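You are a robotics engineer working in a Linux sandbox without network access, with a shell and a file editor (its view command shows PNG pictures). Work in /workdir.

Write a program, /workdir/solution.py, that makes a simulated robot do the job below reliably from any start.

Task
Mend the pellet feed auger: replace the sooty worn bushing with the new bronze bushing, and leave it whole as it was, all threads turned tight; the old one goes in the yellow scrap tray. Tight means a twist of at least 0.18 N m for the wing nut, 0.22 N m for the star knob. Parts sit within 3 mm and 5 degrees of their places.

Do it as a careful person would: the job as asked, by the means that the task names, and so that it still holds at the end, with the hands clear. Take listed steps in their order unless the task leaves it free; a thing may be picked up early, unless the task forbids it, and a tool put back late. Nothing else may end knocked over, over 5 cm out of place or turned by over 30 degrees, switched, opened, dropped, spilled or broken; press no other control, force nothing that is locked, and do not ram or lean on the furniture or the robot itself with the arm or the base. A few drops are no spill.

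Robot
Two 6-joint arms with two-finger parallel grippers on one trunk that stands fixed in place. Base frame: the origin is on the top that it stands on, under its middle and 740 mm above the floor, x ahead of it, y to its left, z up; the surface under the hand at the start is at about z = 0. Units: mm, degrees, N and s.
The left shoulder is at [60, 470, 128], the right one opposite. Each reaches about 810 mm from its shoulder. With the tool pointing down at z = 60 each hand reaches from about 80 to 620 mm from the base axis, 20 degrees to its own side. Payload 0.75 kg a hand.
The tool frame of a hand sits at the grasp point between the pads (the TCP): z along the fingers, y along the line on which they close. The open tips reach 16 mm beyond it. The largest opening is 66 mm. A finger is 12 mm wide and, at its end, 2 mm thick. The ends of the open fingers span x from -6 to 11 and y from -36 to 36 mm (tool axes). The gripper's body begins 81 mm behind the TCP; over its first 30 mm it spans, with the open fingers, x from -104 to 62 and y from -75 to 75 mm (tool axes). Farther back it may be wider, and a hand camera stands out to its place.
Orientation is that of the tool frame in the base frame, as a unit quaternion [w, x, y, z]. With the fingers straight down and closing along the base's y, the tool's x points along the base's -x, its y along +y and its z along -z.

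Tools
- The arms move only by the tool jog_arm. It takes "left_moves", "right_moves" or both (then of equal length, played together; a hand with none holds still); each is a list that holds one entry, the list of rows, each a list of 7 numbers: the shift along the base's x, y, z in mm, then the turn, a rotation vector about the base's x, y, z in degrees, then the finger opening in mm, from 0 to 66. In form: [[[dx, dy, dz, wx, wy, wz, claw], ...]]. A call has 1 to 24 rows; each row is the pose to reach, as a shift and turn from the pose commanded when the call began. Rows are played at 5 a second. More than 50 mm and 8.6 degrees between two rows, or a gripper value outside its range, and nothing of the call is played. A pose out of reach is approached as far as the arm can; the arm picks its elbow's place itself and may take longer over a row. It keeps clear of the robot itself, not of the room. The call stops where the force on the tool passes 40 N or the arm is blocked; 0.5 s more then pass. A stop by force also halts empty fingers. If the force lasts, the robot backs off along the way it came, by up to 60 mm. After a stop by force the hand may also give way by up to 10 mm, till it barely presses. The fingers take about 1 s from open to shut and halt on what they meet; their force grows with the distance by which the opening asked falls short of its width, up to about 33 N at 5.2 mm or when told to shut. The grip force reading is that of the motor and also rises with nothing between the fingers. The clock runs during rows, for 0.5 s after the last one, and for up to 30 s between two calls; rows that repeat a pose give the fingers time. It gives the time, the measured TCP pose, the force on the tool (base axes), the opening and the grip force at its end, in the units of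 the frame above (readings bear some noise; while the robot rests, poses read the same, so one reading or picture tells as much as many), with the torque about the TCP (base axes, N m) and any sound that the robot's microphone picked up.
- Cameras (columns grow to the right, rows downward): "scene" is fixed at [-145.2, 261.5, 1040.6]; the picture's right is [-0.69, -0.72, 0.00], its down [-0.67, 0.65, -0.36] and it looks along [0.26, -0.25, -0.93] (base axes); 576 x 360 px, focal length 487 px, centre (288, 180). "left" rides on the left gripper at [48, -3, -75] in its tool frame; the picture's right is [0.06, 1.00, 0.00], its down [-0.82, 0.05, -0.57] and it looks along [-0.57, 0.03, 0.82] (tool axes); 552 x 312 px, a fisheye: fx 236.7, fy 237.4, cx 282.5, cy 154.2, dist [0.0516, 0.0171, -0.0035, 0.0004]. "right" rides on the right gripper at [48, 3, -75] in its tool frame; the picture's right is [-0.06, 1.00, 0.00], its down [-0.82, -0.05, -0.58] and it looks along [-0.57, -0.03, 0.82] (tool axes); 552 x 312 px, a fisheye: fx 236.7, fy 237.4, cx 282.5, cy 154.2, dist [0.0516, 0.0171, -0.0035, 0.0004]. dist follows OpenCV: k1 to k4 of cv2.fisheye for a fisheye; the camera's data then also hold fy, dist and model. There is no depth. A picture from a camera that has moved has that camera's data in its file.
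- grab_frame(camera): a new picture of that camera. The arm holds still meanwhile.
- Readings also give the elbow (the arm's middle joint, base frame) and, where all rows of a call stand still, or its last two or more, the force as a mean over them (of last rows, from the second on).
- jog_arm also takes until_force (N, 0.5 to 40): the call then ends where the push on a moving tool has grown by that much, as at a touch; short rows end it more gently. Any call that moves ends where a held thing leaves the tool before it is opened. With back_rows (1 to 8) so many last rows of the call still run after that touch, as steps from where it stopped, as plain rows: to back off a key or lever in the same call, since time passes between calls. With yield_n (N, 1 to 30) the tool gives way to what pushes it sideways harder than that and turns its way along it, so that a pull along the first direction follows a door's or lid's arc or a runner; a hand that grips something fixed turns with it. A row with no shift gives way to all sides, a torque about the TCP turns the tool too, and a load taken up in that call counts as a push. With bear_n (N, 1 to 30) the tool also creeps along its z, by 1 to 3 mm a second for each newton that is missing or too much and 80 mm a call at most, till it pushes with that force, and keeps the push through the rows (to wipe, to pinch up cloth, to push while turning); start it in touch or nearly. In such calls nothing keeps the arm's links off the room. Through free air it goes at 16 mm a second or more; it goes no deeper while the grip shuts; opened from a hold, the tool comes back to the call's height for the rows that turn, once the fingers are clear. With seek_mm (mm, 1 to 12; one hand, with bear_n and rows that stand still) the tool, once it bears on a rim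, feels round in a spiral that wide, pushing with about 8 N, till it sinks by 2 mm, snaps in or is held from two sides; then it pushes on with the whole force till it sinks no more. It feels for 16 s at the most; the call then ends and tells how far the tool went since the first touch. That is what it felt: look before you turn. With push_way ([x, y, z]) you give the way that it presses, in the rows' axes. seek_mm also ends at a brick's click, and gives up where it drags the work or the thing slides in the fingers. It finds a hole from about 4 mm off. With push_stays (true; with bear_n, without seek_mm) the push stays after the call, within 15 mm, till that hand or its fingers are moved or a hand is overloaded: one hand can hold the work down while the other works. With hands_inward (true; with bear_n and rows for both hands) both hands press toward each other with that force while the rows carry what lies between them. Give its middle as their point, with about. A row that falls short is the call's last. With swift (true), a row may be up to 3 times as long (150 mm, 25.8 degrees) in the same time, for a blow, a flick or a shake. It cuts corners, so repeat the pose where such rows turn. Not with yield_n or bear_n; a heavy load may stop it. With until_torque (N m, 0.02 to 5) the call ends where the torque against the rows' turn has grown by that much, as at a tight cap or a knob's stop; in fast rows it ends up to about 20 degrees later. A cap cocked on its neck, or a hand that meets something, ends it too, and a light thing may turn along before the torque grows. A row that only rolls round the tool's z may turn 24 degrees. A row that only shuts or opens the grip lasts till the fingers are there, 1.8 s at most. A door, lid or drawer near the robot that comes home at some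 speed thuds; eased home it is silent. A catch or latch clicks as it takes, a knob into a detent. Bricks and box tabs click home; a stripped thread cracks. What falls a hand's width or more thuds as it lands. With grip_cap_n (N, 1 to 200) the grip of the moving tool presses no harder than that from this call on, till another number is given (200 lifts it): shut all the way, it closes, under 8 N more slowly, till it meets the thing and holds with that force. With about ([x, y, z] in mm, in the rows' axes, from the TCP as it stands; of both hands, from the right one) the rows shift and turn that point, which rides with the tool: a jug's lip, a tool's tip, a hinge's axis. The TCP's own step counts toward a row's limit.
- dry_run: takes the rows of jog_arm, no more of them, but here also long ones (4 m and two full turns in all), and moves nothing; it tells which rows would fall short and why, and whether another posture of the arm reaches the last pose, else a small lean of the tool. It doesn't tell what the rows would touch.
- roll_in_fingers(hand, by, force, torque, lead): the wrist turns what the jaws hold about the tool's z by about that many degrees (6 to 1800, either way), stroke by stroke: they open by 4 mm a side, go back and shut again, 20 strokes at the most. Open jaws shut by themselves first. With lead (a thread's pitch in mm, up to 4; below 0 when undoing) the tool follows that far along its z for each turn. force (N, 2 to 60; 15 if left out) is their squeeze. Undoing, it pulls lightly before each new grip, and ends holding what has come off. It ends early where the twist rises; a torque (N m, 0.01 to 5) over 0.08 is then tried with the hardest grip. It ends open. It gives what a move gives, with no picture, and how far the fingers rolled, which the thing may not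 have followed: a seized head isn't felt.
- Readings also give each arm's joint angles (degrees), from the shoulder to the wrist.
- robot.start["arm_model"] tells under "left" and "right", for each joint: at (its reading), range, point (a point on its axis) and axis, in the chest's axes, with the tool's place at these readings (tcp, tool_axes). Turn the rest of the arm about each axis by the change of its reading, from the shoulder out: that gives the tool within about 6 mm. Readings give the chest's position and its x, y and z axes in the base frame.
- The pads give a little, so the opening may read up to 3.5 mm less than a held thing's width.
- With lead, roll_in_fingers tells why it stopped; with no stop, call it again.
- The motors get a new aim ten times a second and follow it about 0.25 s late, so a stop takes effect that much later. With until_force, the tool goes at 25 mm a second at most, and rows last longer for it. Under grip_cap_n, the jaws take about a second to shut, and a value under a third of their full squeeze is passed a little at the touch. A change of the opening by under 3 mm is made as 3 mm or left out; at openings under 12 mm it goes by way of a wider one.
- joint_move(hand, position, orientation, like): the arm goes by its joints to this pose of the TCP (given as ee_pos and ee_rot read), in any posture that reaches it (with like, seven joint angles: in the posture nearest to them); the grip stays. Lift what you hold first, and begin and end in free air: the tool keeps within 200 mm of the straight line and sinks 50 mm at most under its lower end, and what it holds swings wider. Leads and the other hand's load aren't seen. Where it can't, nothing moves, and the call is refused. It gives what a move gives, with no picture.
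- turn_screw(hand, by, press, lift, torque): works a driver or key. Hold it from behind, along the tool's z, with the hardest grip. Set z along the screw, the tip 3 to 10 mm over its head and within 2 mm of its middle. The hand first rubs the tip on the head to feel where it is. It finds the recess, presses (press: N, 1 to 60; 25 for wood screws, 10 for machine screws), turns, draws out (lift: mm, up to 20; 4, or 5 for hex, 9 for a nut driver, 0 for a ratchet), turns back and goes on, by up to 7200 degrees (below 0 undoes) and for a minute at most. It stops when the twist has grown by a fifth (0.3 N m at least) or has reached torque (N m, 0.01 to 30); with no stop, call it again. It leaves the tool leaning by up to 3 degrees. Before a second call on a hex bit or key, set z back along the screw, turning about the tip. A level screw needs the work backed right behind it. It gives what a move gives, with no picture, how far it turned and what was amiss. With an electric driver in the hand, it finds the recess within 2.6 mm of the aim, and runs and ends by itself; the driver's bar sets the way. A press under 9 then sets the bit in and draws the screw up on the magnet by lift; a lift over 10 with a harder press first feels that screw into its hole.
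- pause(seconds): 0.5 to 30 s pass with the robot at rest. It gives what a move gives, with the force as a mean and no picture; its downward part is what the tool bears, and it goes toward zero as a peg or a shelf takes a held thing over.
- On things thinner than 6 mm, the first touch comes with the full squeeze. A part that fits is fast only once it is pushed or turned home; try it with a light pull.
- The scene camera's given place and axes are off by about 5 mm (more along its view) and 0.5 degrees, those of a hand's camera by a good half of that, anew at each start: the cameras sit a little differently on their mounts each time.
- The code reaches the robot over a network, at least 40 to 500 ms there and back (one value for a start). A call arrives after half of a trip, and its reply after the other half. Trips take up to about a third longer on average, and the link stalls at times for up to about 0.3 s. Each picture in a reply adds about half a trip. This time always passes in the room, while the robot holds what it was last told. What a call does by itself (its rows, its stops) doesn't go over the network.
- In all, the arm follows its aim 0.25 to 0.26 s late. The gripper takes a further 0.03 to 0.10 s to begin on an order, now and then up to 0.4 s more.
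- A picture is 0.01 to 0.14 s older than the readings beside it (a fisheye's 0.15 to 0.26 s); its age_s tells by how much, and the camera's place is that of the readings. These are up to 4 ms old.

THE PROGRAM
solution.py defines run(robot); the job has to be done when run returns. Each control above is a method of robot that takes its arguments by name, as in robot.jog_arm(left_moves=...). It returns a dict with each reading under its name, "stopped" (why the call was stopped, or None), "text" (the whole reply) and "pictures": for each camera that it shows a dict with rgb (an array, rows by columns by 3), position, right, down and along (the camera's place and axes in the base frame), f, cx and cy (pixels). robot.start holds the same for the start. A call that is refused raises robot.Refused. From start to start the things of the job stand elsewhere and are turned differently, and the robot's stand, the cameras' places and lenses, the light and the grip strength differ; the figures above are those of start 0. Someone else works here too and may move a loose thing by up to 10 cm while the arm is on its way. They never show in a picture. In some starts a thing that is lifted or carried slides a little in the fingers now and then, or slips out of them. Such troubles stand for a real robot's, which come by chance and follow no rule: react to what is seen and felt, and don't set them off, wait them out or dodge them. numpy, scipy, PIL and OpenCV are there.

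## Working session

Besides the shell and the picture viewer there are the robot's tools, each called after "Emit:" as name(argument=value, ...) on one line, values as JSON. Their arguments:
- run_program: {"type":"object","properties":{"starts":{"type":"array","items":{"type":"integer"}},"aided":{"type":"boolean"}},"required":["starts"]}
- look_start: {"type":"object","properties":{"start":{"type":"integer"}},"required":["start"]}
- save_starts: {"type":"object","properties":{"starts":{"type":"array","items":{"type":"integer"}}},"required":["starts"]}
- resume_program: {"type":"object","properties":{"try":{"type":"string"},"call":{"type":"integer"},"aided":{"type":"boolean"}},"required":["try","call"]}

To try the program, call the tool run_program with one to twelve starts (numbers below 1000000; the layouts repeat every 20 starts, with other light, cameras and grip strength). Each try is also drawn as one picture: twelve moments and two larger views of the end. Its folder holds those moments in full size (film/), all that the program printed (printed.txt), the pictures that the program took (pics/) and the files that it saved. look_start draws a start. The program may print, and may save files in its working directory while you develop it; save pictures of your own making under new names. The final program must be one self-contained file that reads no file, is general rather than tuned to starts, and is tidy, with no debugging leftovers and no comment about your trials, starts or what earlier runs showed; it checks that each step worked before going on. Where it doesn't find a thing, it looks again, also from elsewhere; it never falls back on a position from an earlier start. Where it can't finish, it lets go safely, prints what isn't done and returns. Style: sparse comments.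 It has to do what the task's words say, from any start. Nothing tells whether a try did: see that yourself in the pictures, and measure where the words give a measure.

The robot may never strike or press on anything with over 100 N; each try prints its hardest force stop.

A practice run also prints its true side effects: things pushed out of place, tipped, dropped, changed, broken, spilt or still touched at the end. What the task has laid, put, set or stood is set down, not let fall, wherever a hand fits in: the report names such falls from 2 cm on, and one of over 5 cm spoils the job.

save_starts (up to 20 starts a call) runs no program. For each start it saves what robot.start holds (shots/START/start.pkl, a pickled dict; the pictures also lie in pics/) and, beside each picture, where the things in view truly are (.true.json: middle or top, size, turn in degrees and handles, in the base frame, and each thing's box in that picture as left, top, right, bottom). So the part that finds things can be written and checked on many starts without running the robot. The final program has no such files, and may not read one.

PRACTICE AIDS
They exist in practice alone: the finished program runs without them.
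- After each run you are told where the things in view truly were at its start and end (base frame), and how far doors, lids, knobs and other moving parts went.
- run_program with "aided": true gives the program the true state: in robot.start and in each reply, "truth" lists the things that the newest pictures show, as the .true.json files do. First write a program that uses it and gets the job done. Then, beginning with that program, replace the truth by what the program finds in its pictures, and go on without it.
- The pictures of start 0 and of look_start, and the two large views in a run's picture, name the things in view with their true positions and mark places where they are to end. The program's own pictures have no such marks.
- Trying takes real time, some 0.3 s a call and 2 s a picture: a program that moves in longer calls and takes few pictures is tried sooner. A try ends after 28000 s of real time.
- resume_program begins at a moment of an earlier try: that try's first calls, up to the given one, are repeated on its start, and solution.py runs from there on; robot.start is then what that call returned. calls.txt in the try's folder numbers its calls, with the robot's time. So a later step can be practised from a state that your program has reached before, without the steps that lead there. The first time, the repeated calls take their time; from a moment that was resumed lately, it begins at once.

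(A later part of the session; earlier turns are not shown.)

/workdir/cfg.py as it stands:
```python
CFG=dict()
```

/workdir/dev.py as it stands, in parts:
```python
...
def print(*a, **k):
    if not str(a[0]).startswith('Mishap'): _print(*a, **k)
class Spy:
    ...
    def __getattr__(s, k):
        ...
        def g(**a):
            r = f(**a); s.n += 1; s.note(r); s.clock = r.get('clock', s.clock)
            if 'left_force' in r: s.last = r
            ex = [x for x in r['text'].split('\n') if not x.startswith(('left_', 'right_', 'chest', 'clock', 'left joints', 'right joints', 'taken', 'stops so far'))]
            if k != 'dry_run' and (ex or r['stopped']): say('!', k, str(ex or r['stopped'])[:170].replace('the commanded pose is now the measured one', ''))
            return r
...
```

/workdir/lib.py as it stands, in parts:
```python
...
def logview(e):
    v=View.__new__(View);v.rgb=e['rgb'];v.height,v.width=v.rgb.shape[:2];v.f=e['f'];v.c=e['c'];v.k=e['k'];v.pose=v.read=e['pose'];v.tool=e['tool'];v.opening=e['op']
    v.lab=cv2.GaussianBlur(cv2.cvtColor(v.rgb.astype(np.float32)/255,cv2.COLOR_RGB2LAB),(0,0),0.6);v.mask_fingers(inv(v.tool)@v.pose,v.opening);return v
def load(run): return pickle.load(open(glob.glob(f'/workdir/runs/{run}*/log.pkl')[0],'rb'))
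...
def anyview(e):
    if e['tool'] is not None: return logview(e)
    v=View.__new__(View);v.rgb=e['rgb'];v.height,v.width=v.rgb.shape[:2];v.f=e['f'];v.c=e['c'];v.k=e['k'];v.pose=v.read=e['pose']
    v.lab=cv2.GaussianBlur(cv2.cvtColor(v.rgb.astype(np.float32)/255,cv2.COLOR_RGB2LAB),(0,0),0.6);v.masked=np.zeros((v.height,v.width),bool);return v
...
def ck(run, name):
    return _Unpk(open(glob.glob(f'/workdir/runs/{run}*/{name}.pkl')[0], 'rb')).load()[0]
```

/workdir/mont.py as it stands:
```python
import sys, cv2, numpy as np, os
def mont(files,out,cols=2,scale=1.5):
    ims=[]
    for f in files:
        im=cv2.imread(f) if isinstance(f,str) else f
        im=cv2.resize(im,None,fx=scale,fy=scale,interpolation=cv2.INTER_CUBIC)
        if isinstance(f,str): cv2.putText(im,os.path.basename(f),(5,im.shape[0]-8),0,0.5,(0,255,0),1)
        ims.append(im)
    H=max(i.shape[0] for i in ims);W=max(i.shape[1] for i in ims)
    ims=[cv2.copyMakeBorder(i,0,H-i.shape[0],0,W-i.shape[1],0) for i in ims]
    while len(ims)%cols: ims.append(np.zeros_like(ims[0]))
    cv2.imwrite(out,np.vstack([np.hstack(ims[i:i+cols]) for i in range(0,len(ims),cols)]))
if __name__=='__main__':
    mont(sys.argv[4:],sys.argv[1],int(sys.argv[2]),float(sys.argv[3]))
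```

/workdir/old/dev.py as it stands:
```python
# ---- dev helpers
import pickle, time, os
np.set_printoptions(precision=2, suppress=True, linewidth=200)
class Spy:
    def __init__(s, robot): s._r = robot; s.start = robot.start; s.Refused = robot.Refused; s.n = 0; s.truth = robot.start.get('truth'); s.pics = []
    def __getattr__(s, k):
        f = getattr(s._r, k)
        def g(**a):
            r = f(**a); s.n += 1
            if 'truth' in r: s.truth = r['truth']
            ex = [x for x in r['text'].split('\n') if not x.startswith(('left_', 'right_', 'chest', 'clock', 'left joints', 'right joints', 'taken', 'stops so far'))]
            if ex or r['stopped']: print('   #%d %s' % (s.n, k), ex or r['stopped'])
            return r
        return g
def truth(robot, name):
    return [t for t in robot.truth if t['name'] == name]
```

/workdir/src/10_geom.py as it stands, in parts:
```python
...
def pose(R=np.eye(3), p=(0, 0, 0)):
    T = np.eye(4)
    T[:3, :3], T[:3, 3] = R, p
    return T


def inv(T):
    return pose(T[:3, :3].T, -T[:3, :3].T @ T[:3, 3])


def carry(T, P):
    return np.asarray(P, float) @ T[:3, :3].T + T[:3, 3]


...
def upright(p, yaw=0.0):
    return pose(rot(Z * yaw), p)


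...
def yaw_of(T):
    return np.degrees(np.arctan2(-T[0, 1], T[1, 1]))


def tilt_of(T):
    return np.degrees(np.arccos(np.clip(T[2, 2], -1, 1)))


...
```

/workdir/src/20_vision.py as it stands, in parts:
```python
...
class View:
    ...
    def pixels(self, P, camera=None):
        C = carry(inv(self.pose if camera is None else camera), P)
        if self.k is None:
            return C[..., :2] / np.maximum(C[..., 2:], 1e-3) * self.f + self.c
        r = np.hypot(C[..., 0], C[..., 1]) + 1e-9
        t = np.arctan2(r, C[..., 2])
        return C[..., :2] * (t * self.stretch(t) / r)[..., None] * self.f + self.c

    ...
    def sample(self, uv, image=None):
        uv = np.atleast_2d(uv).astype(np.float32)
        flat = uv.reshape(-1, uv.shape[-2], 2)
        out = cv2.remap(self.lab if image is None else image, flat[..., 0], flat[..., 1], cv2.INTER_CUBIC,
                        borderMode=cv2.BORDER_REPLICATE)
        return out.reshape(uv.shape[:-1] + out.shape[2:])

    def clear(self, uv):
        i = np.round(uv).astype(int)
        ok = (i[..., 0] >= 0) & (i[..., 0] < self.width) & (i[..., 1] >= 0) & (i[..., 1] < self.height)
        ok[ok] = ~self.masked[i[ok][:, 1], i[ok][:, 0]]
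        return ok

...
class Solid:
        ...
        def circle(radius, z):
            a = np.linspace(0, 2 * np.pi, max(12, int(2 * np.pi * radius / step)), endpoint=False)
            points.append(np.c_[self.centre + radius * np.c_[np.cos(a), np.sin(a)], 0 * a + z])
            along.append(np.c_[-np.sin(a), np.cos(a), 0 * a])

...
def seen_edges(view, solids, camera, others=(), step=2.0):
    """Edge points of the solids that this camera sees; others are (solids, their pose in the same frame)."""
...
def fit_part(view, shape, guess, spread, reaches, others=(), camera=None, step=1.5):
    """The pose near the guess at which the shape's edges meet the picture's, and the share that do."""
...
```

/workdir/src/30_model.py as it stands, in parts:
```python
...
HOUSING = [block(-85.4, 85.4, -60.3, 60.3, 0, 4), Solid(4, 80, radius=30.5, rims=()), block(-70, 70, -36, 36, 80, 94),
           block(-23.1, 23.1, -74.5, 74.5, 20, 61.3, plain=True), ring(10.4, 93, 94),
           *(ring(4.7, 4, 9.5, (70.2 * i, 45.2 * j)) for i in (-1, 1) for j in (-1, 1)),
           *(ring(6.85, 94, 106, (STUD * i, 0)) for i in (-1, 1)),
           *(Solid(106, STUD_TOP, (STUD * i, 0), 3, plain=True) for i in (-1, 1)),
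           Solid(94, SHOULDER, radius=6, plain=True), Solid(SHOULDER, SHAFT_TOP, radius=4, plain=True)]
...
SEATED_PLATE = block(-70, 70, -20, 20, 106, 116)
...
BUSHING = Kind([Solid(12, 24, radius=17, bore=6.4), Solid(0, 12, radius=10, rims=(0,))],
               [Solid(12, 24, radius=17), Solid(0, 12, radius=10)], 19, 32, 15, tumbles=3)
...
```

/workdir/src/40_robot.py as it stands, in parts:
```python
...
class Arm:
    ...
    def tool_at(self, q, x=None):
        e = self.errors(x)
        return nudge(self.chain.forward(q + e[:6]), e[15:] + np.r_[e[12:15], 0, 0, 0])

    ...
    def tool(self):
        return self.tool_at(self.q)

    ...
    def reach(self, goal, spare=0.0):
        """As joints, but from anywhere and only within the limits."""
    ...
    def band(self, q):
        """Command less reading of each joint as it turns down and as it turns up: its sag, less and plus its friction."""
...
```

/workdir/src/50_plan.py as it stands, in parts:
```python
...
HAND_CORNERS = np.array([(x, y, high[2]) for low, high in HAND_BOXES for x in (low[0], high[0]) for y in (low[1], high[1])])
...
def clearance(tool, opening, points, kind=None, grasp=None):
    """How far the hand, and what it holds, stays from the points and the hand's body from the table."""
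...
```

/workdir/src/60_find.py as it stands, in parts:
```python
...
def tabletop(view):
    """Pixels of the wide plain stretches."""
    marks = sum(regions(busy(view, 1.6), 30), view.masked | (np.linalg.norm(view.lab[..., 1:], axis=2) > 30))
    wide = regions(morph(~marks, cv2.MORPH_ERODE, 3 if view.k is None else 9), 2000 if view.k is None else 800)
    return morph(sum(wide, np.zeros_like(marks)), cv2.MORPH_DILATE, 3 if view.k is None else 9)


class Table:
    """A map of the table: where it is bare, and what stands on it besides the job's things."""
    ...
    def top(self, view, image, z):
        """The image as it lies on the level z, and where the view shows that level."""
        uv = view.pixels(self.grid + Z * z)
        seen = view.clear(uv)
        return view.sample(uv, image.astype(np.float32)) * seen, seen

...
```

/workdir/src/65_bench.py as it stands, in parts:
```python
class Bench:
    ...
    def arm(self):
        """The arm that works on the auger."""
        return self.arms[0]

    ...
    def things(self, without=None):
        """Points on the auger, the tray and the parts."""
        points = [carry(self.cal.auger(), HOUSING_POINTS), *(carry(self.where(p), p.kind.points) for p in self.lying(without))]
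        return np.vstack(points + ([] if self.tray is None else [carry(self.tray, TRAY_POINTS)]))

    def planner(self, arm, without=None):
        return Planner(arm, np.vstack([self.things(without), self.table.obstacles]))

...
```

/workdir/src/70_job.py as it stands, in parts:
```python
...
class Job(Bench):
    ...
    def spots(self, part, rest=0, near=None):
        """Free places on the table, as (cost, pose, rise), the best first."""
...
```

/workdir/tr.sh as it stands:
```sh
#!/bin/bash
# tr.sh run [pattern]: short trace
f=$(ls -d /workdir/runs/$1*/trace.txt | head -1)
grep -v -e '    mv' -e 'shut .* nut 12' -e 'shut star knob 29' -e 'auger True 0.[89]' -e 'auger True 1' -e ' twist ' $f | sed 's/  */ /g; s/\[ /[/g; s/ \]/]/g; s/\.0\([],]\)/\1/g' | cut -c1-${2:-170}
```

View /workdir/runs/025_start41/film.png

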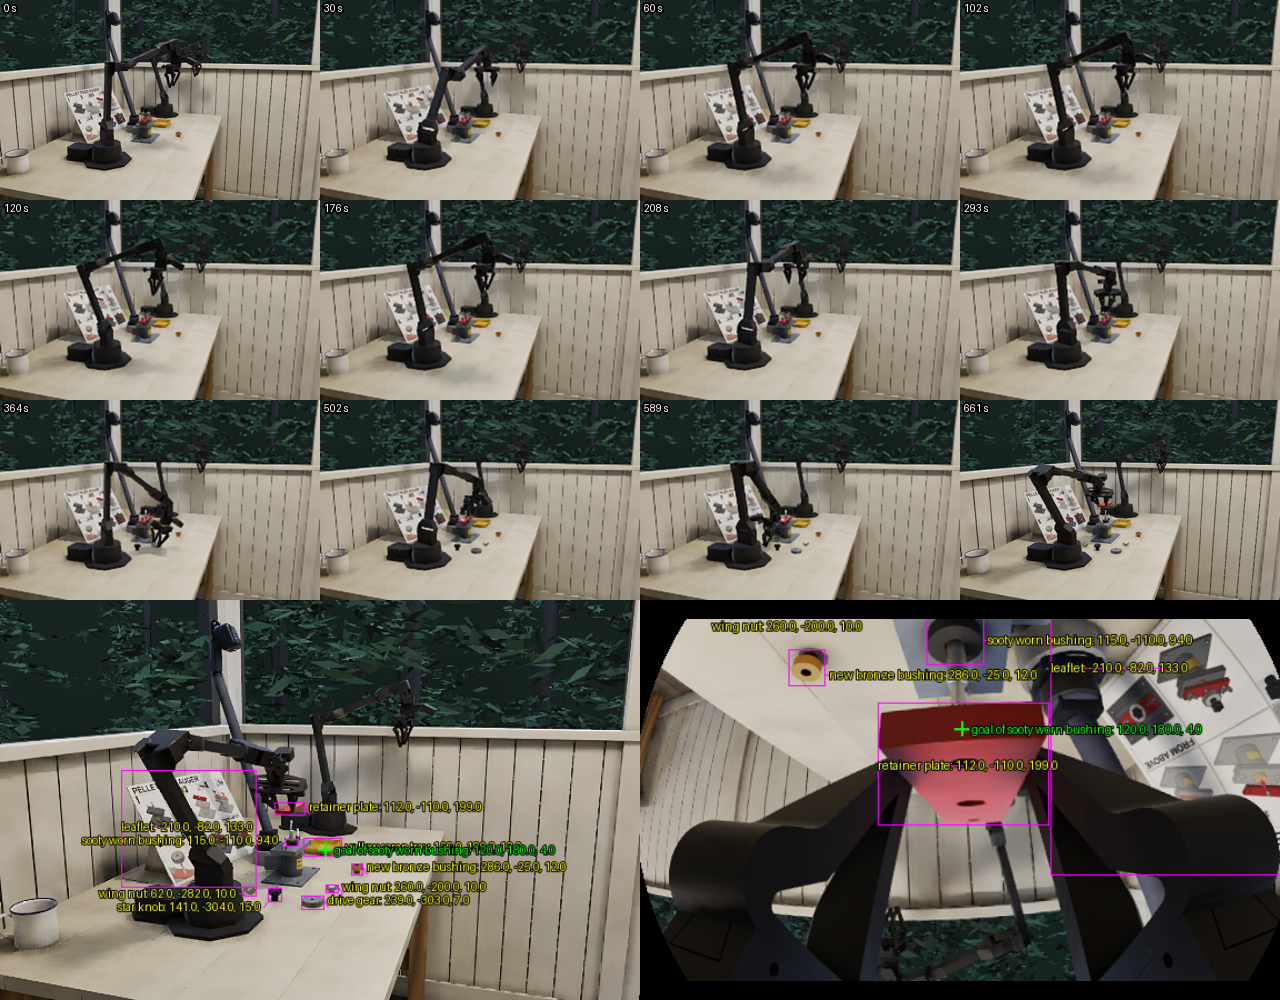

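```bash
cd /workdir && sed -i "s/'taken', 'stops so far'/'taken', 'stops so far', 'hardest press'/" dev.py; awk '($1<=18) || ($1>=33 && $1<=52) || ($1>=86 && $1<=101)' runs/025_start41/trace.txt | cut -c1-130 | sed 's/  */ /g'; cat > /tmp/a.py <<'EOF'
exec(open('/workdir/lib.py').read())
L=load('025_start41');M=pickle.load(open('/workdir/runs/025_start41/moves.pkl','rb'))
for m in M:
    if m[0]=='left': print(m[2].round(0),m[3].round(0))
ims=[L[i]['rgb'][:,:,::-1] for i in (10,23,27,28)]
cv2.imwrite('/tmp/m.png',np.vstack([np.hstack(ims[:2]),np.hstack(ims[2:])]))
EOF
python3 /tmp/a.py
```

```text
0 0s STEP 0 find the auger, the tray and the new bushing
2 2s mv [333.8 470.6 346.5] y0 t0 err [-0.2 0.6 -0. 0. 0. -0. ] op 65.90 F [-6.7 -0.6 -8.5] tw 0.05
4 6s mv [ 332.2 -470.2 346.6] y0 t0 err [-1.8 -0.2 0.1 0.1 0.2 0.3] op 65.90 F [9. 0.2 6.8] tw 0.00
6 10s mv [ 144.9 -134.9 302.8] y20 t20 err [-0. 0.2 -0.3 -0.2 -0. -0. ] op 65.90 F [-2.6 -8.3 -6.1] tw 0.02
7 11s mv [ 145.4 -134.7 262.5] y20 t20 err [ 0.5 0.4 -0.6 -0.3 -0.1 -0.2] op 65.90 F [ 4.6 11.2 4.4] tw 0.04
9 12s pic 1 auger True 0.81 356 corr [-6.7 -7. 7.1 -0.8 2.3 1.5] at [ 138.6 -141.7 269.2] y21 t22
10 14s mv [ 132.8 -110.9 228.8] y27 t20 err [-0.2 0.9 0.7 0.1 -0. -0.3] op 65.90 F [0.6 1.7 4.3] tw 0.02
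12 15s pic 2 auger True 0.91 333 corr [-5.6 5.9 -0.3 0.9 0.3 -0.3] at [ 127.8 -105.1 228. ] y27 t20
13 19s mv [ 139.2 -133.4 225.1] y143 t10 err [ 0.3 -0.3 0.1 -0.1 -0.3 0.1] op 65.90 F [ 3.3 10.1 3.6] tw 0.02
15 20s pic 3 auger True 0.83 457 corr [-0. 1.1 0.3 0.4 0.3 -0.8] at [ 140.6 -132.2 224.8] y142 t10
16 24s mv [ 122.6 -125.4 228.3] y-37 t20 err [ 0.4 0.4 0.1 0.3 -0.2 0. ] op 65.90 F [4.4 7.3 2.2] tw 0.05
18 25s pic 4 auger True 0.96 336 corr [-0.3 0.1 0.2 0. -0. 0.1] at [ 122.1 -125.1 228.2] y-37 t20
18 25s auger True [ 103.1 -107.6 91.8] [ 0.6 -0.2 -0.2 2.6 0.9 0.5] [-15.1 33.8 0. ]
33 44s pic 9 auger True 0.74 199 corr [ 0.6 -0.1 -0. -0.1 -0. 0. ] at [ 279.7 -433.7 331.7] y11 t5
33 44s tray [ 97.1 181.6 -0. ] y92 t0
33 44s blobs new bushing [0, 5, 6, 7, 8, 9] [276. -12.] [ 48. 308.] [132. 132.] [ 60. 132.]
34 53s mv [281. -5.7 81. ] y65 t5 err [-0.8 1.7 1. 0.2 0.1 0. ] op 65.90 F [ -6.5 -12.5 -0.3] tw 0.02
36 54s blobs new bushing [10] [276. -12.]
36 54s pic 10 part new bushing [284.1 -29.8 17.3] y124 t90 moved [-10.9 -17.8 0.3 -0. -0. -56.3] n 26 share 0.39 [([286.0
37 60s mv [ 332.1 -459.2 350.6] y0 t2 err [ 0.3 0.1 0.2 -0. 0.4 -0.3] op 65.90 F [7. 0.3 6.2] tw -0.03
38 64s mv [130.2 -44.5 255.3] y64 t35 err [-0.4 -1.1 0.3 0.3 -0.2 -0.2] op 65.90 F [-3.3 10.1 -4.9] tw -0.04
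40 65s pic 11 auger True 0.97 482 corr [-4.8 3. -2. 0.7 -4. -3.1] at [125.3 -42.1 253.7] y61 t32
41 70s mv [168.4 -62.7 225.9] y-140 t25 err [ 0.4 0.3 0.9 -0.1 0.1 -0. ] op 65.90 F [-2.2 5.2 -1.2] tw -0.03
43 71s pic 12 auger True 0.82 443 corr [ 2.1 0.7 -0.7 -0. 0.1 -0.4] at [171.6 -62. 224.8] y-140 t25
44 74s mv [150.9 -47. 226.3] y-120 t25 err [-0.1 -0.4 1.3 -0. -0.3 -0.2] op 65.90 F [ 5.2 -15.6 4.5] tw 0.02
46 75s pic 13 auger True 0.82 414 corr [-0.9 0.2 0.3 -0.1 0.1 0.1] at [151.2 -46.7 225.8] y-120 t25
47 78s mv [158.4 -71.8 224.9] y35 t35 err [ 0.8 0. -0.1 -0.1 -0.1 -0. ] op 65.90 F [-5.1 9.6 -4.1] tw -0.01
49 80s pic 14 auger True 0.81 452 corr [ 0.1 -0.4 -0.4 -0.1 0. 0.1] at [158.4 -72.8 225.6] y35 t35
50 84s mv [ 68.6 296.8 80.3] y-39 t20 err [ 0.2 1.4 0.3 -0.3 0.1 -0. ] op 65.90 F [ 2.8 -7.6 0.5] tw 0.02
52 85s blobs new bushing [15] [172. 224.] [176. 144.] [ 88. 232.]
86 151s mv [100.8 110. 118.5] y145 t40 err [-0.8 -1.1 -1.1 -0. 0. 0.5] op 65.90 F [-0.6 1.6 -5.7] tw -0.01
87 156s mv [ 333.1 -464.5 350.3] y-0 t2 err [-0.5 0.8 -0.1 -0.2 0.3 0.2] op 65.90 F [ 8.5 -0.1 5.5] tw 0.03
88 160s mv [192.6 -5.2 306.8] y-75 t10 err [-3.5 1.3 1.8 -0.3 0.3 -0.2] op 65.90 F [-4.6 14.7 -7.6] tw 0.02
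90 162s pic 26 auger True 0.85 500 corr [ 0.6 0.7 0.1 0.1 0. -0. ] at [193.8 -4.2 306.7] y-75 t10
91 164s mv [168.2 113.8 330.8] y-74 t5 err [ 0.4 1. 0.8 -0.3 -0.1 0. ] op 65.90 F [ 3.7 -12.6 7.7] tw -0.00
93 165s pic 27 auger True 0.93 463 corr [ 0.1 0. 0. -0. 0. 0. ] at [168.8 114.7 330.2] y-74 t5
94 167s mv [257.1 176.7 304.9] y-57 t10 err [ 0.2 0. -0.1 0.1 0.2 -0.1] op 65.90 F [ 5.6 -9.5 6.7] tw 0.01
96 168s pic 28 auger True 0.86 509 corr [ 0. 0.7 -0.4 0.1 -0. -0.1] at [257.6 177.7 304.2] y-57 t10
97 170s ! jog_arm ['the left upper arm leant on something, up to 38 N', 'hardest press of base, trunk or arm so far: 37 N', 'stopp
97 170s mv [173.6 314.5 325.4] y-55 t3 err [ 22.2 -31.5 -4.6 -1.2 -1.4 -0.3] op 65.90 F [-1. 2.2 -3.6] tw 0.04
98 171s ! joint_move ['hardest press of base, trunk or arm so far: 37 N']
99 172s ! jog_arm ['the left upper arm leant on something, up to 52 N', 'hardest press of base, trunk or arm so far: 51 N', 'stopp
99 172s mv [165. 332.7 314.8] y-57 t10 err [ 13.6 -13.3 -15.3 4.9 2.1 -1.9] op 65.90 F [ 3.8 -4.1 0.4] tw -0.01
99 172s MISHAP 0 the arm finds no way to a pose
100 173s ! joint_move ['the left upper arm leant on something, up to 22 N', 'hardest press of base, trunk or arm so far: 51 N']
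101 176s ! jog_arm ['hardest press of base, trunk or arm so far: 51 N']
101 176s mv [330.2 476.7 349.6] y-3 t3 err [0.2 1. 1.1 0.1 0.2 0.1] op 65.90 F [-6.7 0.7 -6.2] tw -0.00
[  0. -12.  80.   0. 112.   0.] [ -0. -12.  80.  -0. 112.  -0.]
[ 74.  13.  74.  25.  67. 133.] [ 74.  14.  73.  24.  67. 134.]
[ 69.  34.  45.  27.  92. -65.] [ 69.  34.  45.  27.  92. -65.]
[ 72.  21.  65.  21.  76. -46.] [ 72.  21.  65.  21.  76. -46.]
[ 67.  34.  48.  37.  89. 108.] [ 67.  34.  48.  37.  89. 108.]
[ 73. -16. 139.  15.  73.  32.] [ 73. -16. 140.  15.  73.  32.]
[  0. -12.  80.   0. 112.   0.] [  0. -12.  79.  -0. 113.   0.]
[ 73. -16. 139.  15.  73.  32.] [ 73. -15. 139.  15.  72.  32.]
[  0. -12.  80.   0. 112.   0.] [ -0. -12.  80.  -0. 112.  -0.]
[ 73.  28.  34.   3. 107.   2.] [ 73.  28.  36.   3. 106.   2.]
[ 72.  11.  56.   3. 117.   2.] [ 72.  10.  57.   3. 117.   2.]
[55. -6. 83.  3. 92.  2.] [55. -6. 83.  3. 92.  2.]
[ 53. -31.  99.   3. 116.   1.] [ 53. -26.  97.   3. 112.   2.]
[ 53. -31.  99.   3. 116.   1.] [ 53. -26.  99.   1. 116.  -0.]
[  0. -12.  80.   0. 112.   0.] [ -0. -12.  80.  -0. 112.  -0.]
```

View /tmp/m.png

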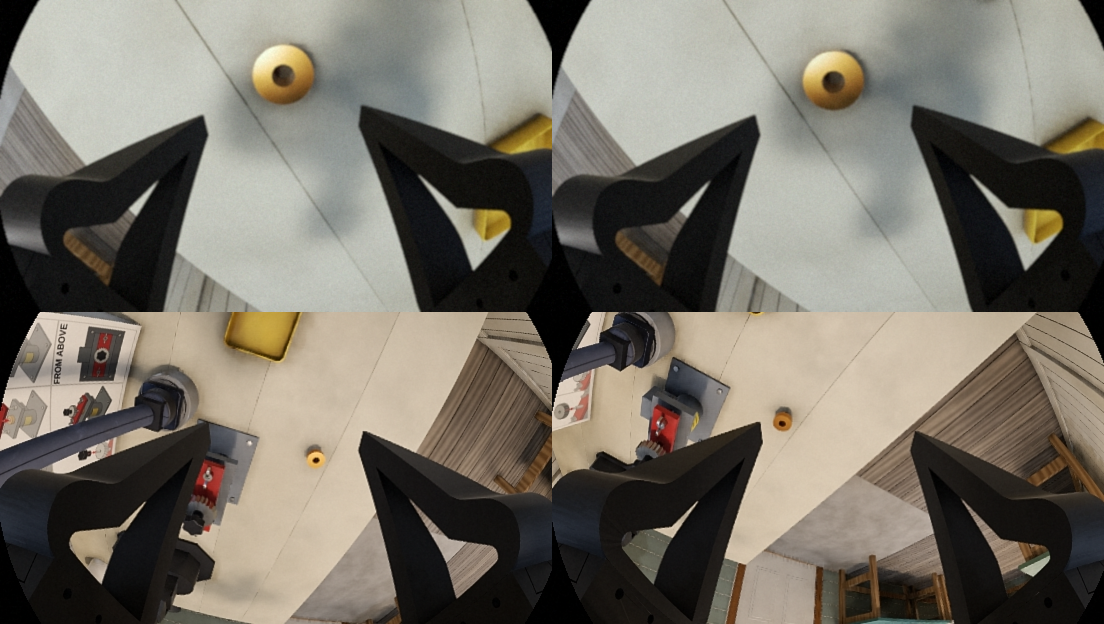

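```bash
cd /workdir && cat >> lib.py <<'EOF'
def overlay(v, shape, T, camera=None, zoom=3, box=None, colour=(0,255,0)):
    cam = inv(T) @ (v.pose if camera is None else camera)
    P,_=seen_edges(v,shape,cam,(),1.5);uv=v.pixels(P,cam)
    c=np.median(uv,0).astype(int);r=box or int(np.abs(uv-c).max()+15)
    im=cv2.copyMakeBorder(v.rgb[:,:,::-1],r+300,r+300,r+300,r+300,0)[c[1]+300:c[1]+300+2*r,c[0]+300:c[0]+300+2*r]
    z=zoom if box else 330/(2*r)
    im=cv2.resize(im,(int(round(2*r*z)),)*2,interpolation=cv2.INTER_CUBIC)
    for p in (uv-c+r+.5)*z: cv2.circle(im,(int(p[0]),int(p[1])),1,colour,-1)
    return im
EOF
cat > /tmp/a.py <<'EOF'
exec(open('/workdir/lib.py').read())
L=load('025_start41');ims=[]
for i,p in ((10,(276,-12,0)),(23,(288,-16,0))):
    v=logview(L[i]);print(v.pose[:3,3])
    g=upright(p)
    ims.append(overlay(v,BUSHING.edges,g,box=55))
    T,s=fit_part(v,BUSHING.edges,g,np.diag(np.square([3,3,1.5,.3,.3,6])),(12,9,7,5,4,3,2,2));print(T[:3,3],s)
    ims.append(overlay(v,BUSHING.edges,T,box=55))
    T,s=fit_part(v,BUSHING.edges,g,np.diag(np.square([3,3,8,.3,.3,6])),(12,9,7,5,4,3,2,2));print(T[:3,3],s)
    ims.append(overlay(v,BUSHING.edges,T,box=55))
for i in (1,2,3,4):
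    v=logview(L[i]);ims.append(cv2.resize(overlay(v,HOUSING+[SEATED_PLATE],L[i]['auger']),(330,330)))
ims+= [ims[0]*0]*2
cv2.imwrite('/tmp/m.png',np.vstack([np.hstack(ims[k:k+4]) for k in (0,4,8)]))
EOF
python3 /tmp/a.py
```

```text
[262.11 -40.77 156.7 ]
[274.06 -14.72   0.74] 0.2158273381294964
[274.1  -15.02   3.37] 0.2302158273381295
[269.12 -47.39 156.21]
[285.7  -17.73  -0.04] 0.18439716312056736
[285.69 -17.83   0.37] 0.19858156028368795
```

View /tmp/m.png

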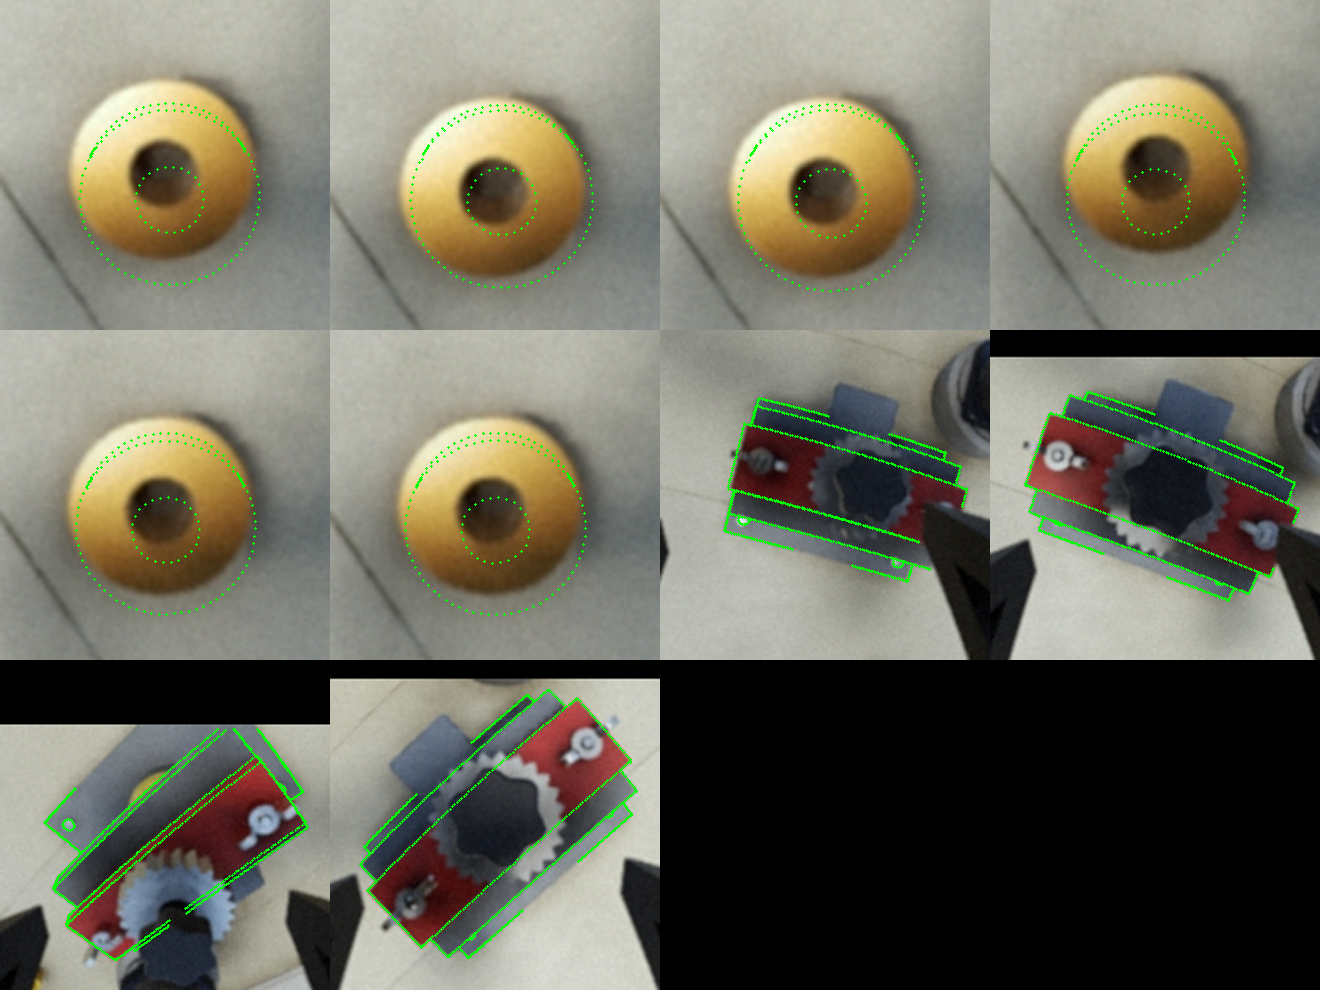

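```bash
cd /workdir && cat >> lib.py <<'EOF'
def showmap(job, marks=(), name='/tmp/m.png'):
    im=np.zeros((680,1200,3),np.uint8)
    b=cv2.resize(job.table.bare.astype(np.uint8)*90,(1200,680),interpolation=0);im[:]=b[...,None]
    for p in job.table.obstacles: cv2.circle(im,(int(p[1]+600),int(p[0]+40)),2,(0,int(p[2]*.9),255),-1)
    for p in job.things()[::3]: cv2.circle(im,(int(p[1]+600),int(p[0]+40)),1,(255,100,0),-1)
    for p in marks: cv2.circle(im,(int(p[1]+600),int(p[0]+40)),4,(0,255,0),1)
    im=cv2.resize(im[::-1,::-1],None,fx=.75,fy=.75,interpolation=cv2.INTER_AREA)
    cv2.imwrite(name,im);return im
EOF
cat > /tmp/a.py <<'EOF'
exec(open('/workdir/lib.py').read())
job=ck('025_start41','mis_361');arm=job.arm;part=arm.load;sp=job.spots(part)
print(len(sp),arm.tool[:3,3],arm.grasp[:3,3],tilt_of(arm.grasp),arm.shunned)
showmap(job,[s[1][:3,3] for s in sp])
pl=job.planner(arm)
n=0
for c,T,r in sp:
    H=T@inv(arm.grasp);q=arm.reach(H,spare=.3)
    if q is not None:
        n+=1
        if n<12: print(T[:2,3],round(yaw_of(T)),q,clearance(H,part.kind.open,pl.points),carry(H,HAND_CORNERS)[:,2].min(),carry(H, [(x, y * 30, 16) for x in (-2, 7.7) for y in (-1, 1)])[:, 2].min())
print(n)
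EOF
python3 /tmp/a.py; ./tr.sh 025_start41 | grep -v -e hardest | tail -12
```

```text
2000 [ 112.41 -151.05  188.02] [-22.81   0.17  40.75] 137.97332895877653 []
[ 260. -420.] 150 [  -5.44   20.57  118.86   13.25   80.14 -165.26] 0.0 16.75484929655235 -2.179699325354747
[ 260. -420.] -30 [ 72.7   -7.38 162.83 -59.03  51.4  148.16] 0.0 16.75484929655235 -2.179699325354747
[ 280. -400.] 180 [  10.83   26.82  107.31    4.07   87.13 -173.5 ] 0.0 16.75484929655235 -2.179699325354747
[ 240. -440.] 120 [ -23.95   13.05  132.25   21.27   72.27 -160.5 ] 0.0 16.75484929655235 -2.179699325354747
[ 240. -440.] -60 [ 64.69   1.29 151.32 -42.14  60.41 153.4 ] 0.0 16.75484929655235 -2.179699325354747
[ 300. -380.] 30 [   0.63  -19.53  173.79  117.59   22.65 -146.24] 0.0 16.75484929655235 -2.179699325354747
[ 260. -400.] 180 [  11.36   24.19  112.2     4.44   84.84 -173.4 ] 0.0 16.75484929655235 -2.179699325354747
[ 280. -420.] 60 [ -37.86   -3.8   158.39   55.57   50.85 -147.51] 0.0 16.75484929655235 -2.179699325354747
[ 280. -420.] -150 [ 21.25  26.09 108.67  -9.01  86.51 172.53] 0.0 16.75484929655235 -2.179699325354747
[ 280. -420.] -120 [ 34.33  22.27 115.77 -20.18  80.88 161.76] 0.0 16.75484929655235 -2.179699325354747
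[ 300. -400.] 0 [  48.87  -17.87  172.65 -102.56   29.89  140.5 ] 0.0 16.75484929655235 -2.179699325354747
1453
362 631s MISHAP 5 no place for the retainer plate
362 631s MISHAP 5 no place for the retainer plate
362 631s MISHAP 5 no place for the retainer plate
362 631s MISHAP 5 no place for the retainer plate
362 631s MISHAP 5 no place for the retainer plate
362 631s MISHAP 5 no place for the retainer plate
362 631s FAILED 5 take off the retainer plate Trouble('gave up')
Traceback (most recent call last):
 File "solution.py", line 1767, in run
 if job.attempt(traced, arguments, CFG.get('tries', 8)): raise Trouble('gave up')
 ^^^^^^^^^^^^^^^^^^^^^^^^
<run_path>.Trouble: gave up
```

View /tmp/m.png

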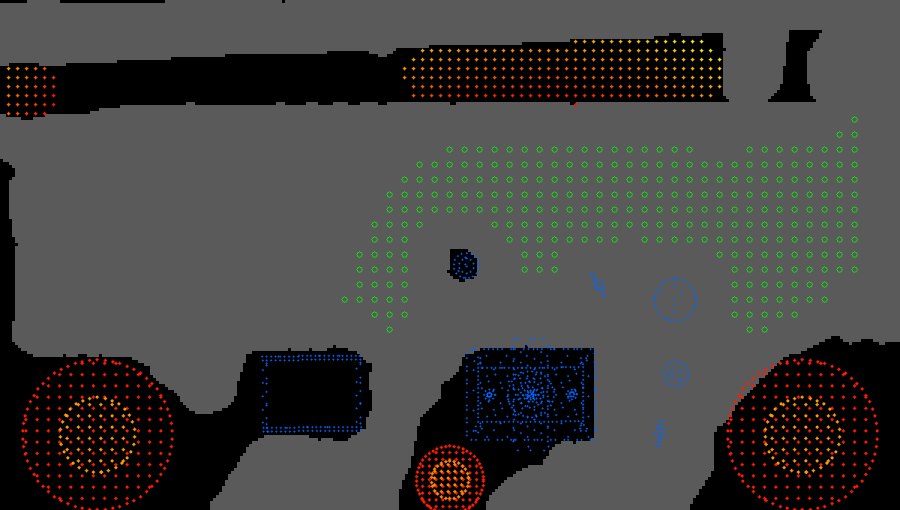

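```bash
cd /workdir && cat > /tmp/a.py <<'EOF'
exec(open('/workdir/lib.py').read())
L=load('025_start41');t=Table();ims=[]
for i in (29,34,35,36,37,38):
    v=anyview(L[i]);uv=v.pixels(t.grid);im=v.sample(uv,v.rgb)[:,:,::-1].copy();im[~v.clear(uv)]=0
    b=t.top(v,tabletop(v),0)[0]>.5
    im=cv2.resize(im,None,fx=2,fy=2);b=cv2.resize(b.astype(np.uint8),None,fx=2,fy=2,interpolation=0)
    e=cv2.morphologyEx(b,cv2.MORPH_GRADIENT,np.ones((2,2),np.uint8))>0;im[e]=(0,255,0)
    im[(400+40)//2,::6]=(0,0,255)
    ims.append(im[::-1,::-1])
cv2.imwrite('/tmp/m.png',np.vstack([np.hstack(ims[k:k+2]) for k in (0,2,4)]))
EOF
python3 /tmp/a.py
```

```text
(no output)
```

View /tmp/m.png

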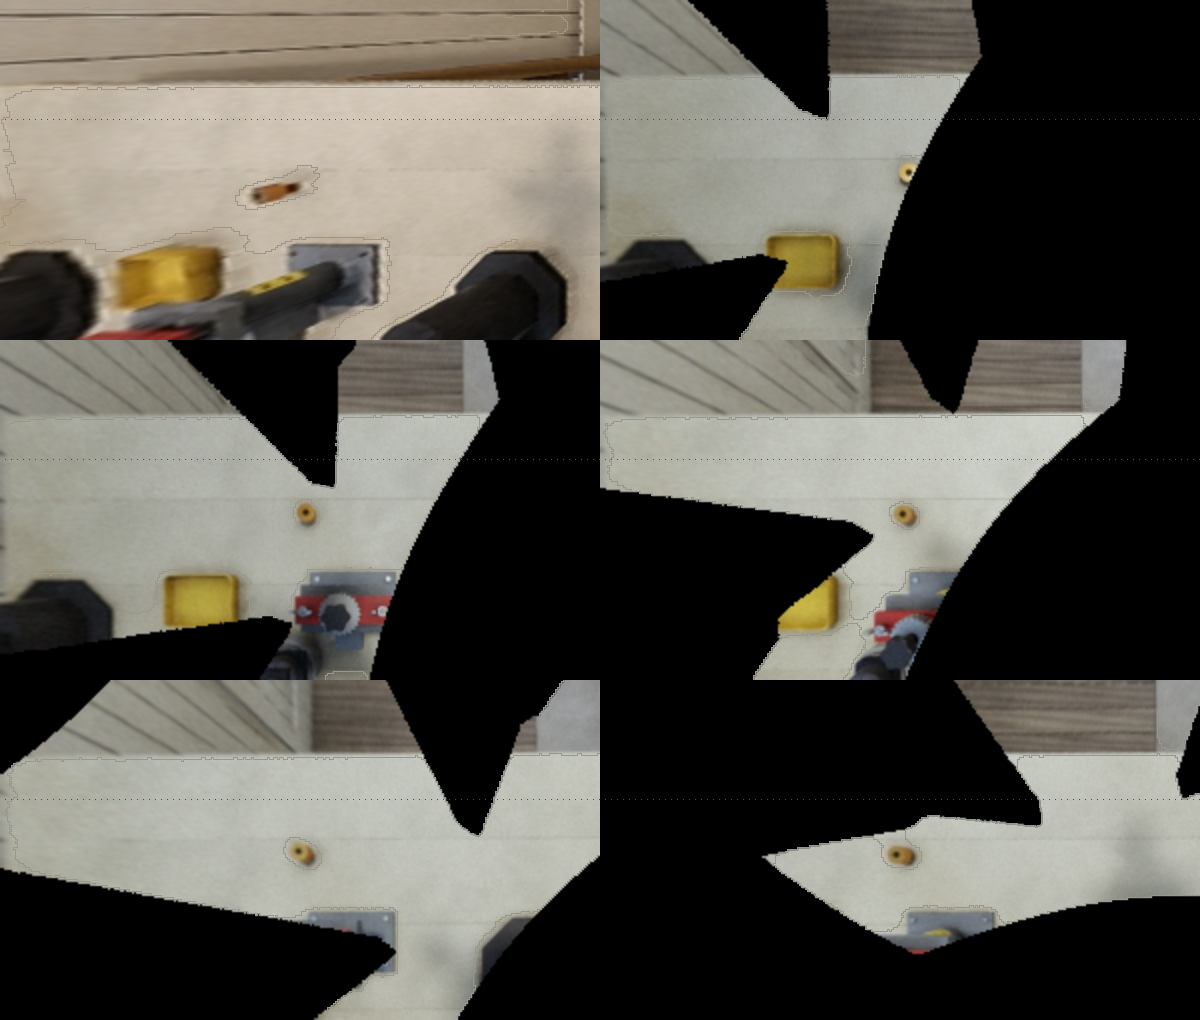

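```bash
cd /workdir && cat > /tmp/a.py <<'EOF'
exec(open('/workdir/lib.py').read())
job=ck('025_start50','ck_3');arm=job.arm;arm.learned=arm.learned*0
M=pickle.load(open('/workdir/runs/025_start50/moves.pkl','rb'))
idx=[i for i,m in enumerate(M) if abs(arm.tool_at(m[3])[1,3]+42)<6 and arm.tool_at(m[3])[2,3]<175]
print(M[idx[0]][3], arm.band(M[idx[0]][3]))
for i in idx[:34]:
    n,q0,t,q,lag,le,lr,ld=M[i]
    print(i,'want',(t-q0)[:5],'got',(q-q0)[1:3],'err',(q-t)[:5],'lag',lag[1:3],'le',le[:,1:3].T.ravel(),lr)
EOF
python3 /tmp/a.py | sed 's/  */ /g'
```

```text
[ 64.67 43.55 34.5 3.78 97.98 -22.53] [[-0.15 -2.23 -1.1 -0.22 -0.28 -0.25]
 [ 0.15 -0.34 -0. 0.22 0.28 0.25]]
80 want [-0.04 3.32 1.59 -0.17 -5.01] got [2.75 2.83] err [ 0.04 -0.57 1.24 0.12 -0.82] lag [ 0.18 -1.18] le [-0.06 0.07 0.23 -0.07] 0.25
81 want [ 0.01 -0.1 0.84 -0.25 -0.64] got [0.04 1.3 ] err [-0.04 0.14 0.47 0.14 -0.38] lag [-1.85 -0.53] le [-0.09 0.07 0.23 -0.19] 0.25
82 want [ 0.04 -1.76 8.29 -0.15 -6.75] got [-2.03 8.7 ] err [-0.03 -0.27 0.41 -0.03 -0.33] lag [-2.05 -0.61] le [ 0.07 0.07 0.23 -0.43] 0.6
83 want [ 0.05 0.23 -0.38 -0. 0.4 ] got [ 0.39 -0.9 ] err [-0.08 0.16 -0.52 0. 0.63] lag [-1.37 -0.14] le [ 0.07 0.07 0.23 -0.43] None
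84 want [ 0.08 -0.04 0.3 -0.04 -0.44] got [0.22 0.48] err [-0.06 0.26 0.18 -0.01 -0.2 ] lag [-1. -0.63] le [ 0.07 -0.03 0.23 -0.51] 0.4
85 want [ 0.06 -0.26 -0.18 0.02 0.19] got [-0.09 -0.81] err [-0.04 0.17 -0.63 0.11 0.42] lag [-2.32 -0.25] le [-0.03 -0.03 0.53 -0.51] 0.6
86 want [ 0.04 -0.17 0.63 -0.11 -0.42] got [-0.23 0.25] err [-0.07 -0.06 -0.38 0.18 0.24] lag [-2.2 -0.13] le [ 0.01 -0.03 0.53 -0.28] 0.6
87 want [ 0.03 0.07 0.24 0.11 -0.17] got [-0.06 0.08] err [-0.09 -0.13 -0.16 -0.08 0.34] lag [-1.16 -0.28] le [ 0.01 -0.03 0.53 -0.28] None
88 want [ 0.09 0.25 -0.07 0.04 -0.15] got [ 0.75 -0.84] err [ 0.3 0.5 -0.77 -0.04 0.5 ] lag [-1.36 0.49] le [-0. -0.23 0.53 -0.08] 0.4
89 want [-0.3 -0.5 0.78 0.04 -0.51] got [-0.1 0.69] err [ 0.11 0.4 -0.09 0.06 0.15] lag [-2.63 0.01] le [-0.24 -0.23 0.53 -0.02] 0.6
90 want [-0.11 -0.4 0.09 -0.06 -0.15] got [-0.26 0.26] err [0.08 0.15 0.17 0.02 0.03] lag [-2.62 -0.2 ] le [-0.33 -0.23 0.53 -0.12] 0.6
91 want [ 0.06 -0.27 0.28 0.06 -0.32] got [-0.16 0.17] err [-0.09 0.12 -0.11 0.06 0.11] lag [-1.67 -0.25] le [-0.33 -0.23 0.53 -0.12] None
92 want [ 0.1 0. -0.12 -0.1 0.08] got [ 0.06 -0.14] err [-0.1 0.06 -0.03 -0.08 -0.26] lag [-1.16 -0.11] le [-0.33 -0.25 0.53 -0.11] 0.4
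93 want [ 0.1 -0.06 0.03 0.08 0.26] got [0.07 0.14] err [-0.05 0.13 0.1 -0.23 0.1 ] lag [-2.12 -0.23] le [-0.4 -0.25 0.53 -0.18] 0.6
94 want [ 0.05 -0.13 -0.1 0.23 -0.1 ] got [-0.35 -0.16] err [-0.03 -0.22 -0.05 0.1 -0.14] lag [-2.41 -0.46] le [-0.27 -0.25 0.56 -0.18] 0.6
95 want [ 0.07 0.41 0.28 -0.18 0.3 ] got [-0.09 -0.09] err [-0.39 -0.5 -0.37 -0.11 -0.51] lag [-1.54 -0.37] le [-0.27 -0.25 0.56 -0.18] None
96 want [ 0. 1.02 -5.71 0. 4.69] got [ 0.53 -3.77] err [ 0.06 -0.48 1.94 -0. -1.29] lag [-0.1 -2.49] le [-0.27 -0.25 0.56 -0.18] None
97 want [ 0. 1.72 -7.06 0.02 5.34] got [ 1.49 -5.59] err [ 0.12 -0.24 1.48 -0.03 -0.93] lag [-0.35 -2.02] le [-0.27 -0.25 0.56 -0.18] None
98 want [ 0.81 1.01 -1.4 0.14 1.43] got [ 1.31 -1.9 ] err [-0. 0.29 -0.5 0.09 0.03] lag [-0.88 -0.04] le [-0.27 -0.33 0.68 -0.18] 0.25
99 want [ 0.04 -1.08 2.93 -0.18 -1.79] got [-1.56 3.17] err [ 0.01 -0.48 0.23 0.04 -0.29] lag [-2.02 -0.41] le [-0.15 -0.33 0.68 -0.23] 0.25
100 want [-0.01 -1.28 8.78 -0.05 -6.96] got [-1.27 7.55] err [ 0.01 0.01 -1.23 -0.18 0.8 ] lag [-2.38 0.99] le [-0.15 -0.33 0.68 0.07] 0.6
101 want [-0.01 -0.01 1.23 0.18 -0.8 ] got [-0.15 0.44] err [ 0.05 -0.14 -0.79 -0.14 0.36] lag [-2.23 0.85] le [-0.07 -0.33 0.68 0.37] 0.6
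102 want [-0.05 0.14 0.79 0.14 -0.36] got [0.05 1.48] err [ 0.03 -0.09 0.68 0.27 -0.47] lag [-0.57 -0.33] le [-0.07 -0.27 0.68 0.07] 0.6
103 want [-0.03 0.09 -0.68 -0.27 0.47] got [-0.07 -0.19] err [ 0.03 -0.16 0.5 -0.05 -0.3 ] lag [-0.45 -0.92] le [-0.07 -0.18 0.38 0.07] 0.6
104 want [ 0.11 0. -0.28 -0.06 0.38] got [-0.18 0.28] err [-0.05 -0.18 0.56 -0.09 -0.44] lag [-1.22 -0.9 ] le [-0.07 -0.18 0.38 0.07] None
105 want [ 0.05 0.3 -0.79 0.05 0.63] got [ 0.31 -0.44] err [ 0.03 0. 0.35 0.04 -0.37] lag [-1.03 -0.29] le [-0.07 -0.18 0.38 -0.07] 0.4
106 want [-0.03 -0.01 -0.34 -0.04 0.36] got [-0.02 -0.38] err [ 0.02 -0. -0.04 0.23 -0.15] lag [-1.16 -0.68] le [-0.07 -0.17 0.41 -0.07] 0.6
107 want [-0.03 -0.06 0.06 0.15 0.35] got [-0.14 0.28] err [-0.12 -0.07 0.22 0.03 0.12] lag [-1.33 -0.61] le [-0.07 -0.17 0.41 -0.07] None
108 want [ 0.12 0.19 -0.45 -0.07 0.08] got [ 0.27 -0.12] err [-0.01 0.08 0.33 -0.16 -0.34] lag [-1.13 -0.41] le [-0.07 -0.2 0.41 -0.2 ] 0.4
109 want [ 0.01 -0.09 -0.32 0.16 0.33] got [ 0.05 -0.25] err [-0.01 0.14 0.06 0.03 0.05] lag [-2.35 -0.76] le [-0.15 -0.2 0.37 -0.2 ] 0.6
110 want [ 0.01 -0.14 -0.07 -0.03 -0.04] got [ 0.04 -0.58] err [ 0. 0.19 -0.51 0.03 0.58] lag [-2.57 -0.22] le [-0.27 -0.2 0.67 -0.2 ] 0.6
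111 want [ 0.06 0.05 0.29 0.14 -0.34] got [-0.11 0.14] err [-0.04 -0.17 -0.15 -0.13 0.15] lag [-1.35 -0.18] le [-0.27 -0.2 0.67 -0.2 ] None
112 want [ 0.04 0.29 -0.08 0.09 0.05] got [ 0.28 -0.37] err [ 0.01 -0.01 -0.3 -0.16 0.11] lag [-1.14 0.08] le [-0.27 -0.2 0.67 -0.09] 0.4
113 want [-0.01 0.01 0.31 0.16 -0.12] got [-0.03 0.63] err [ 0.01 -0.04 0.32 -0.15 -0.47] lag [-1.02 -0.42] le [-0.26 -0.18 0.67 -0.28] 0.6
```

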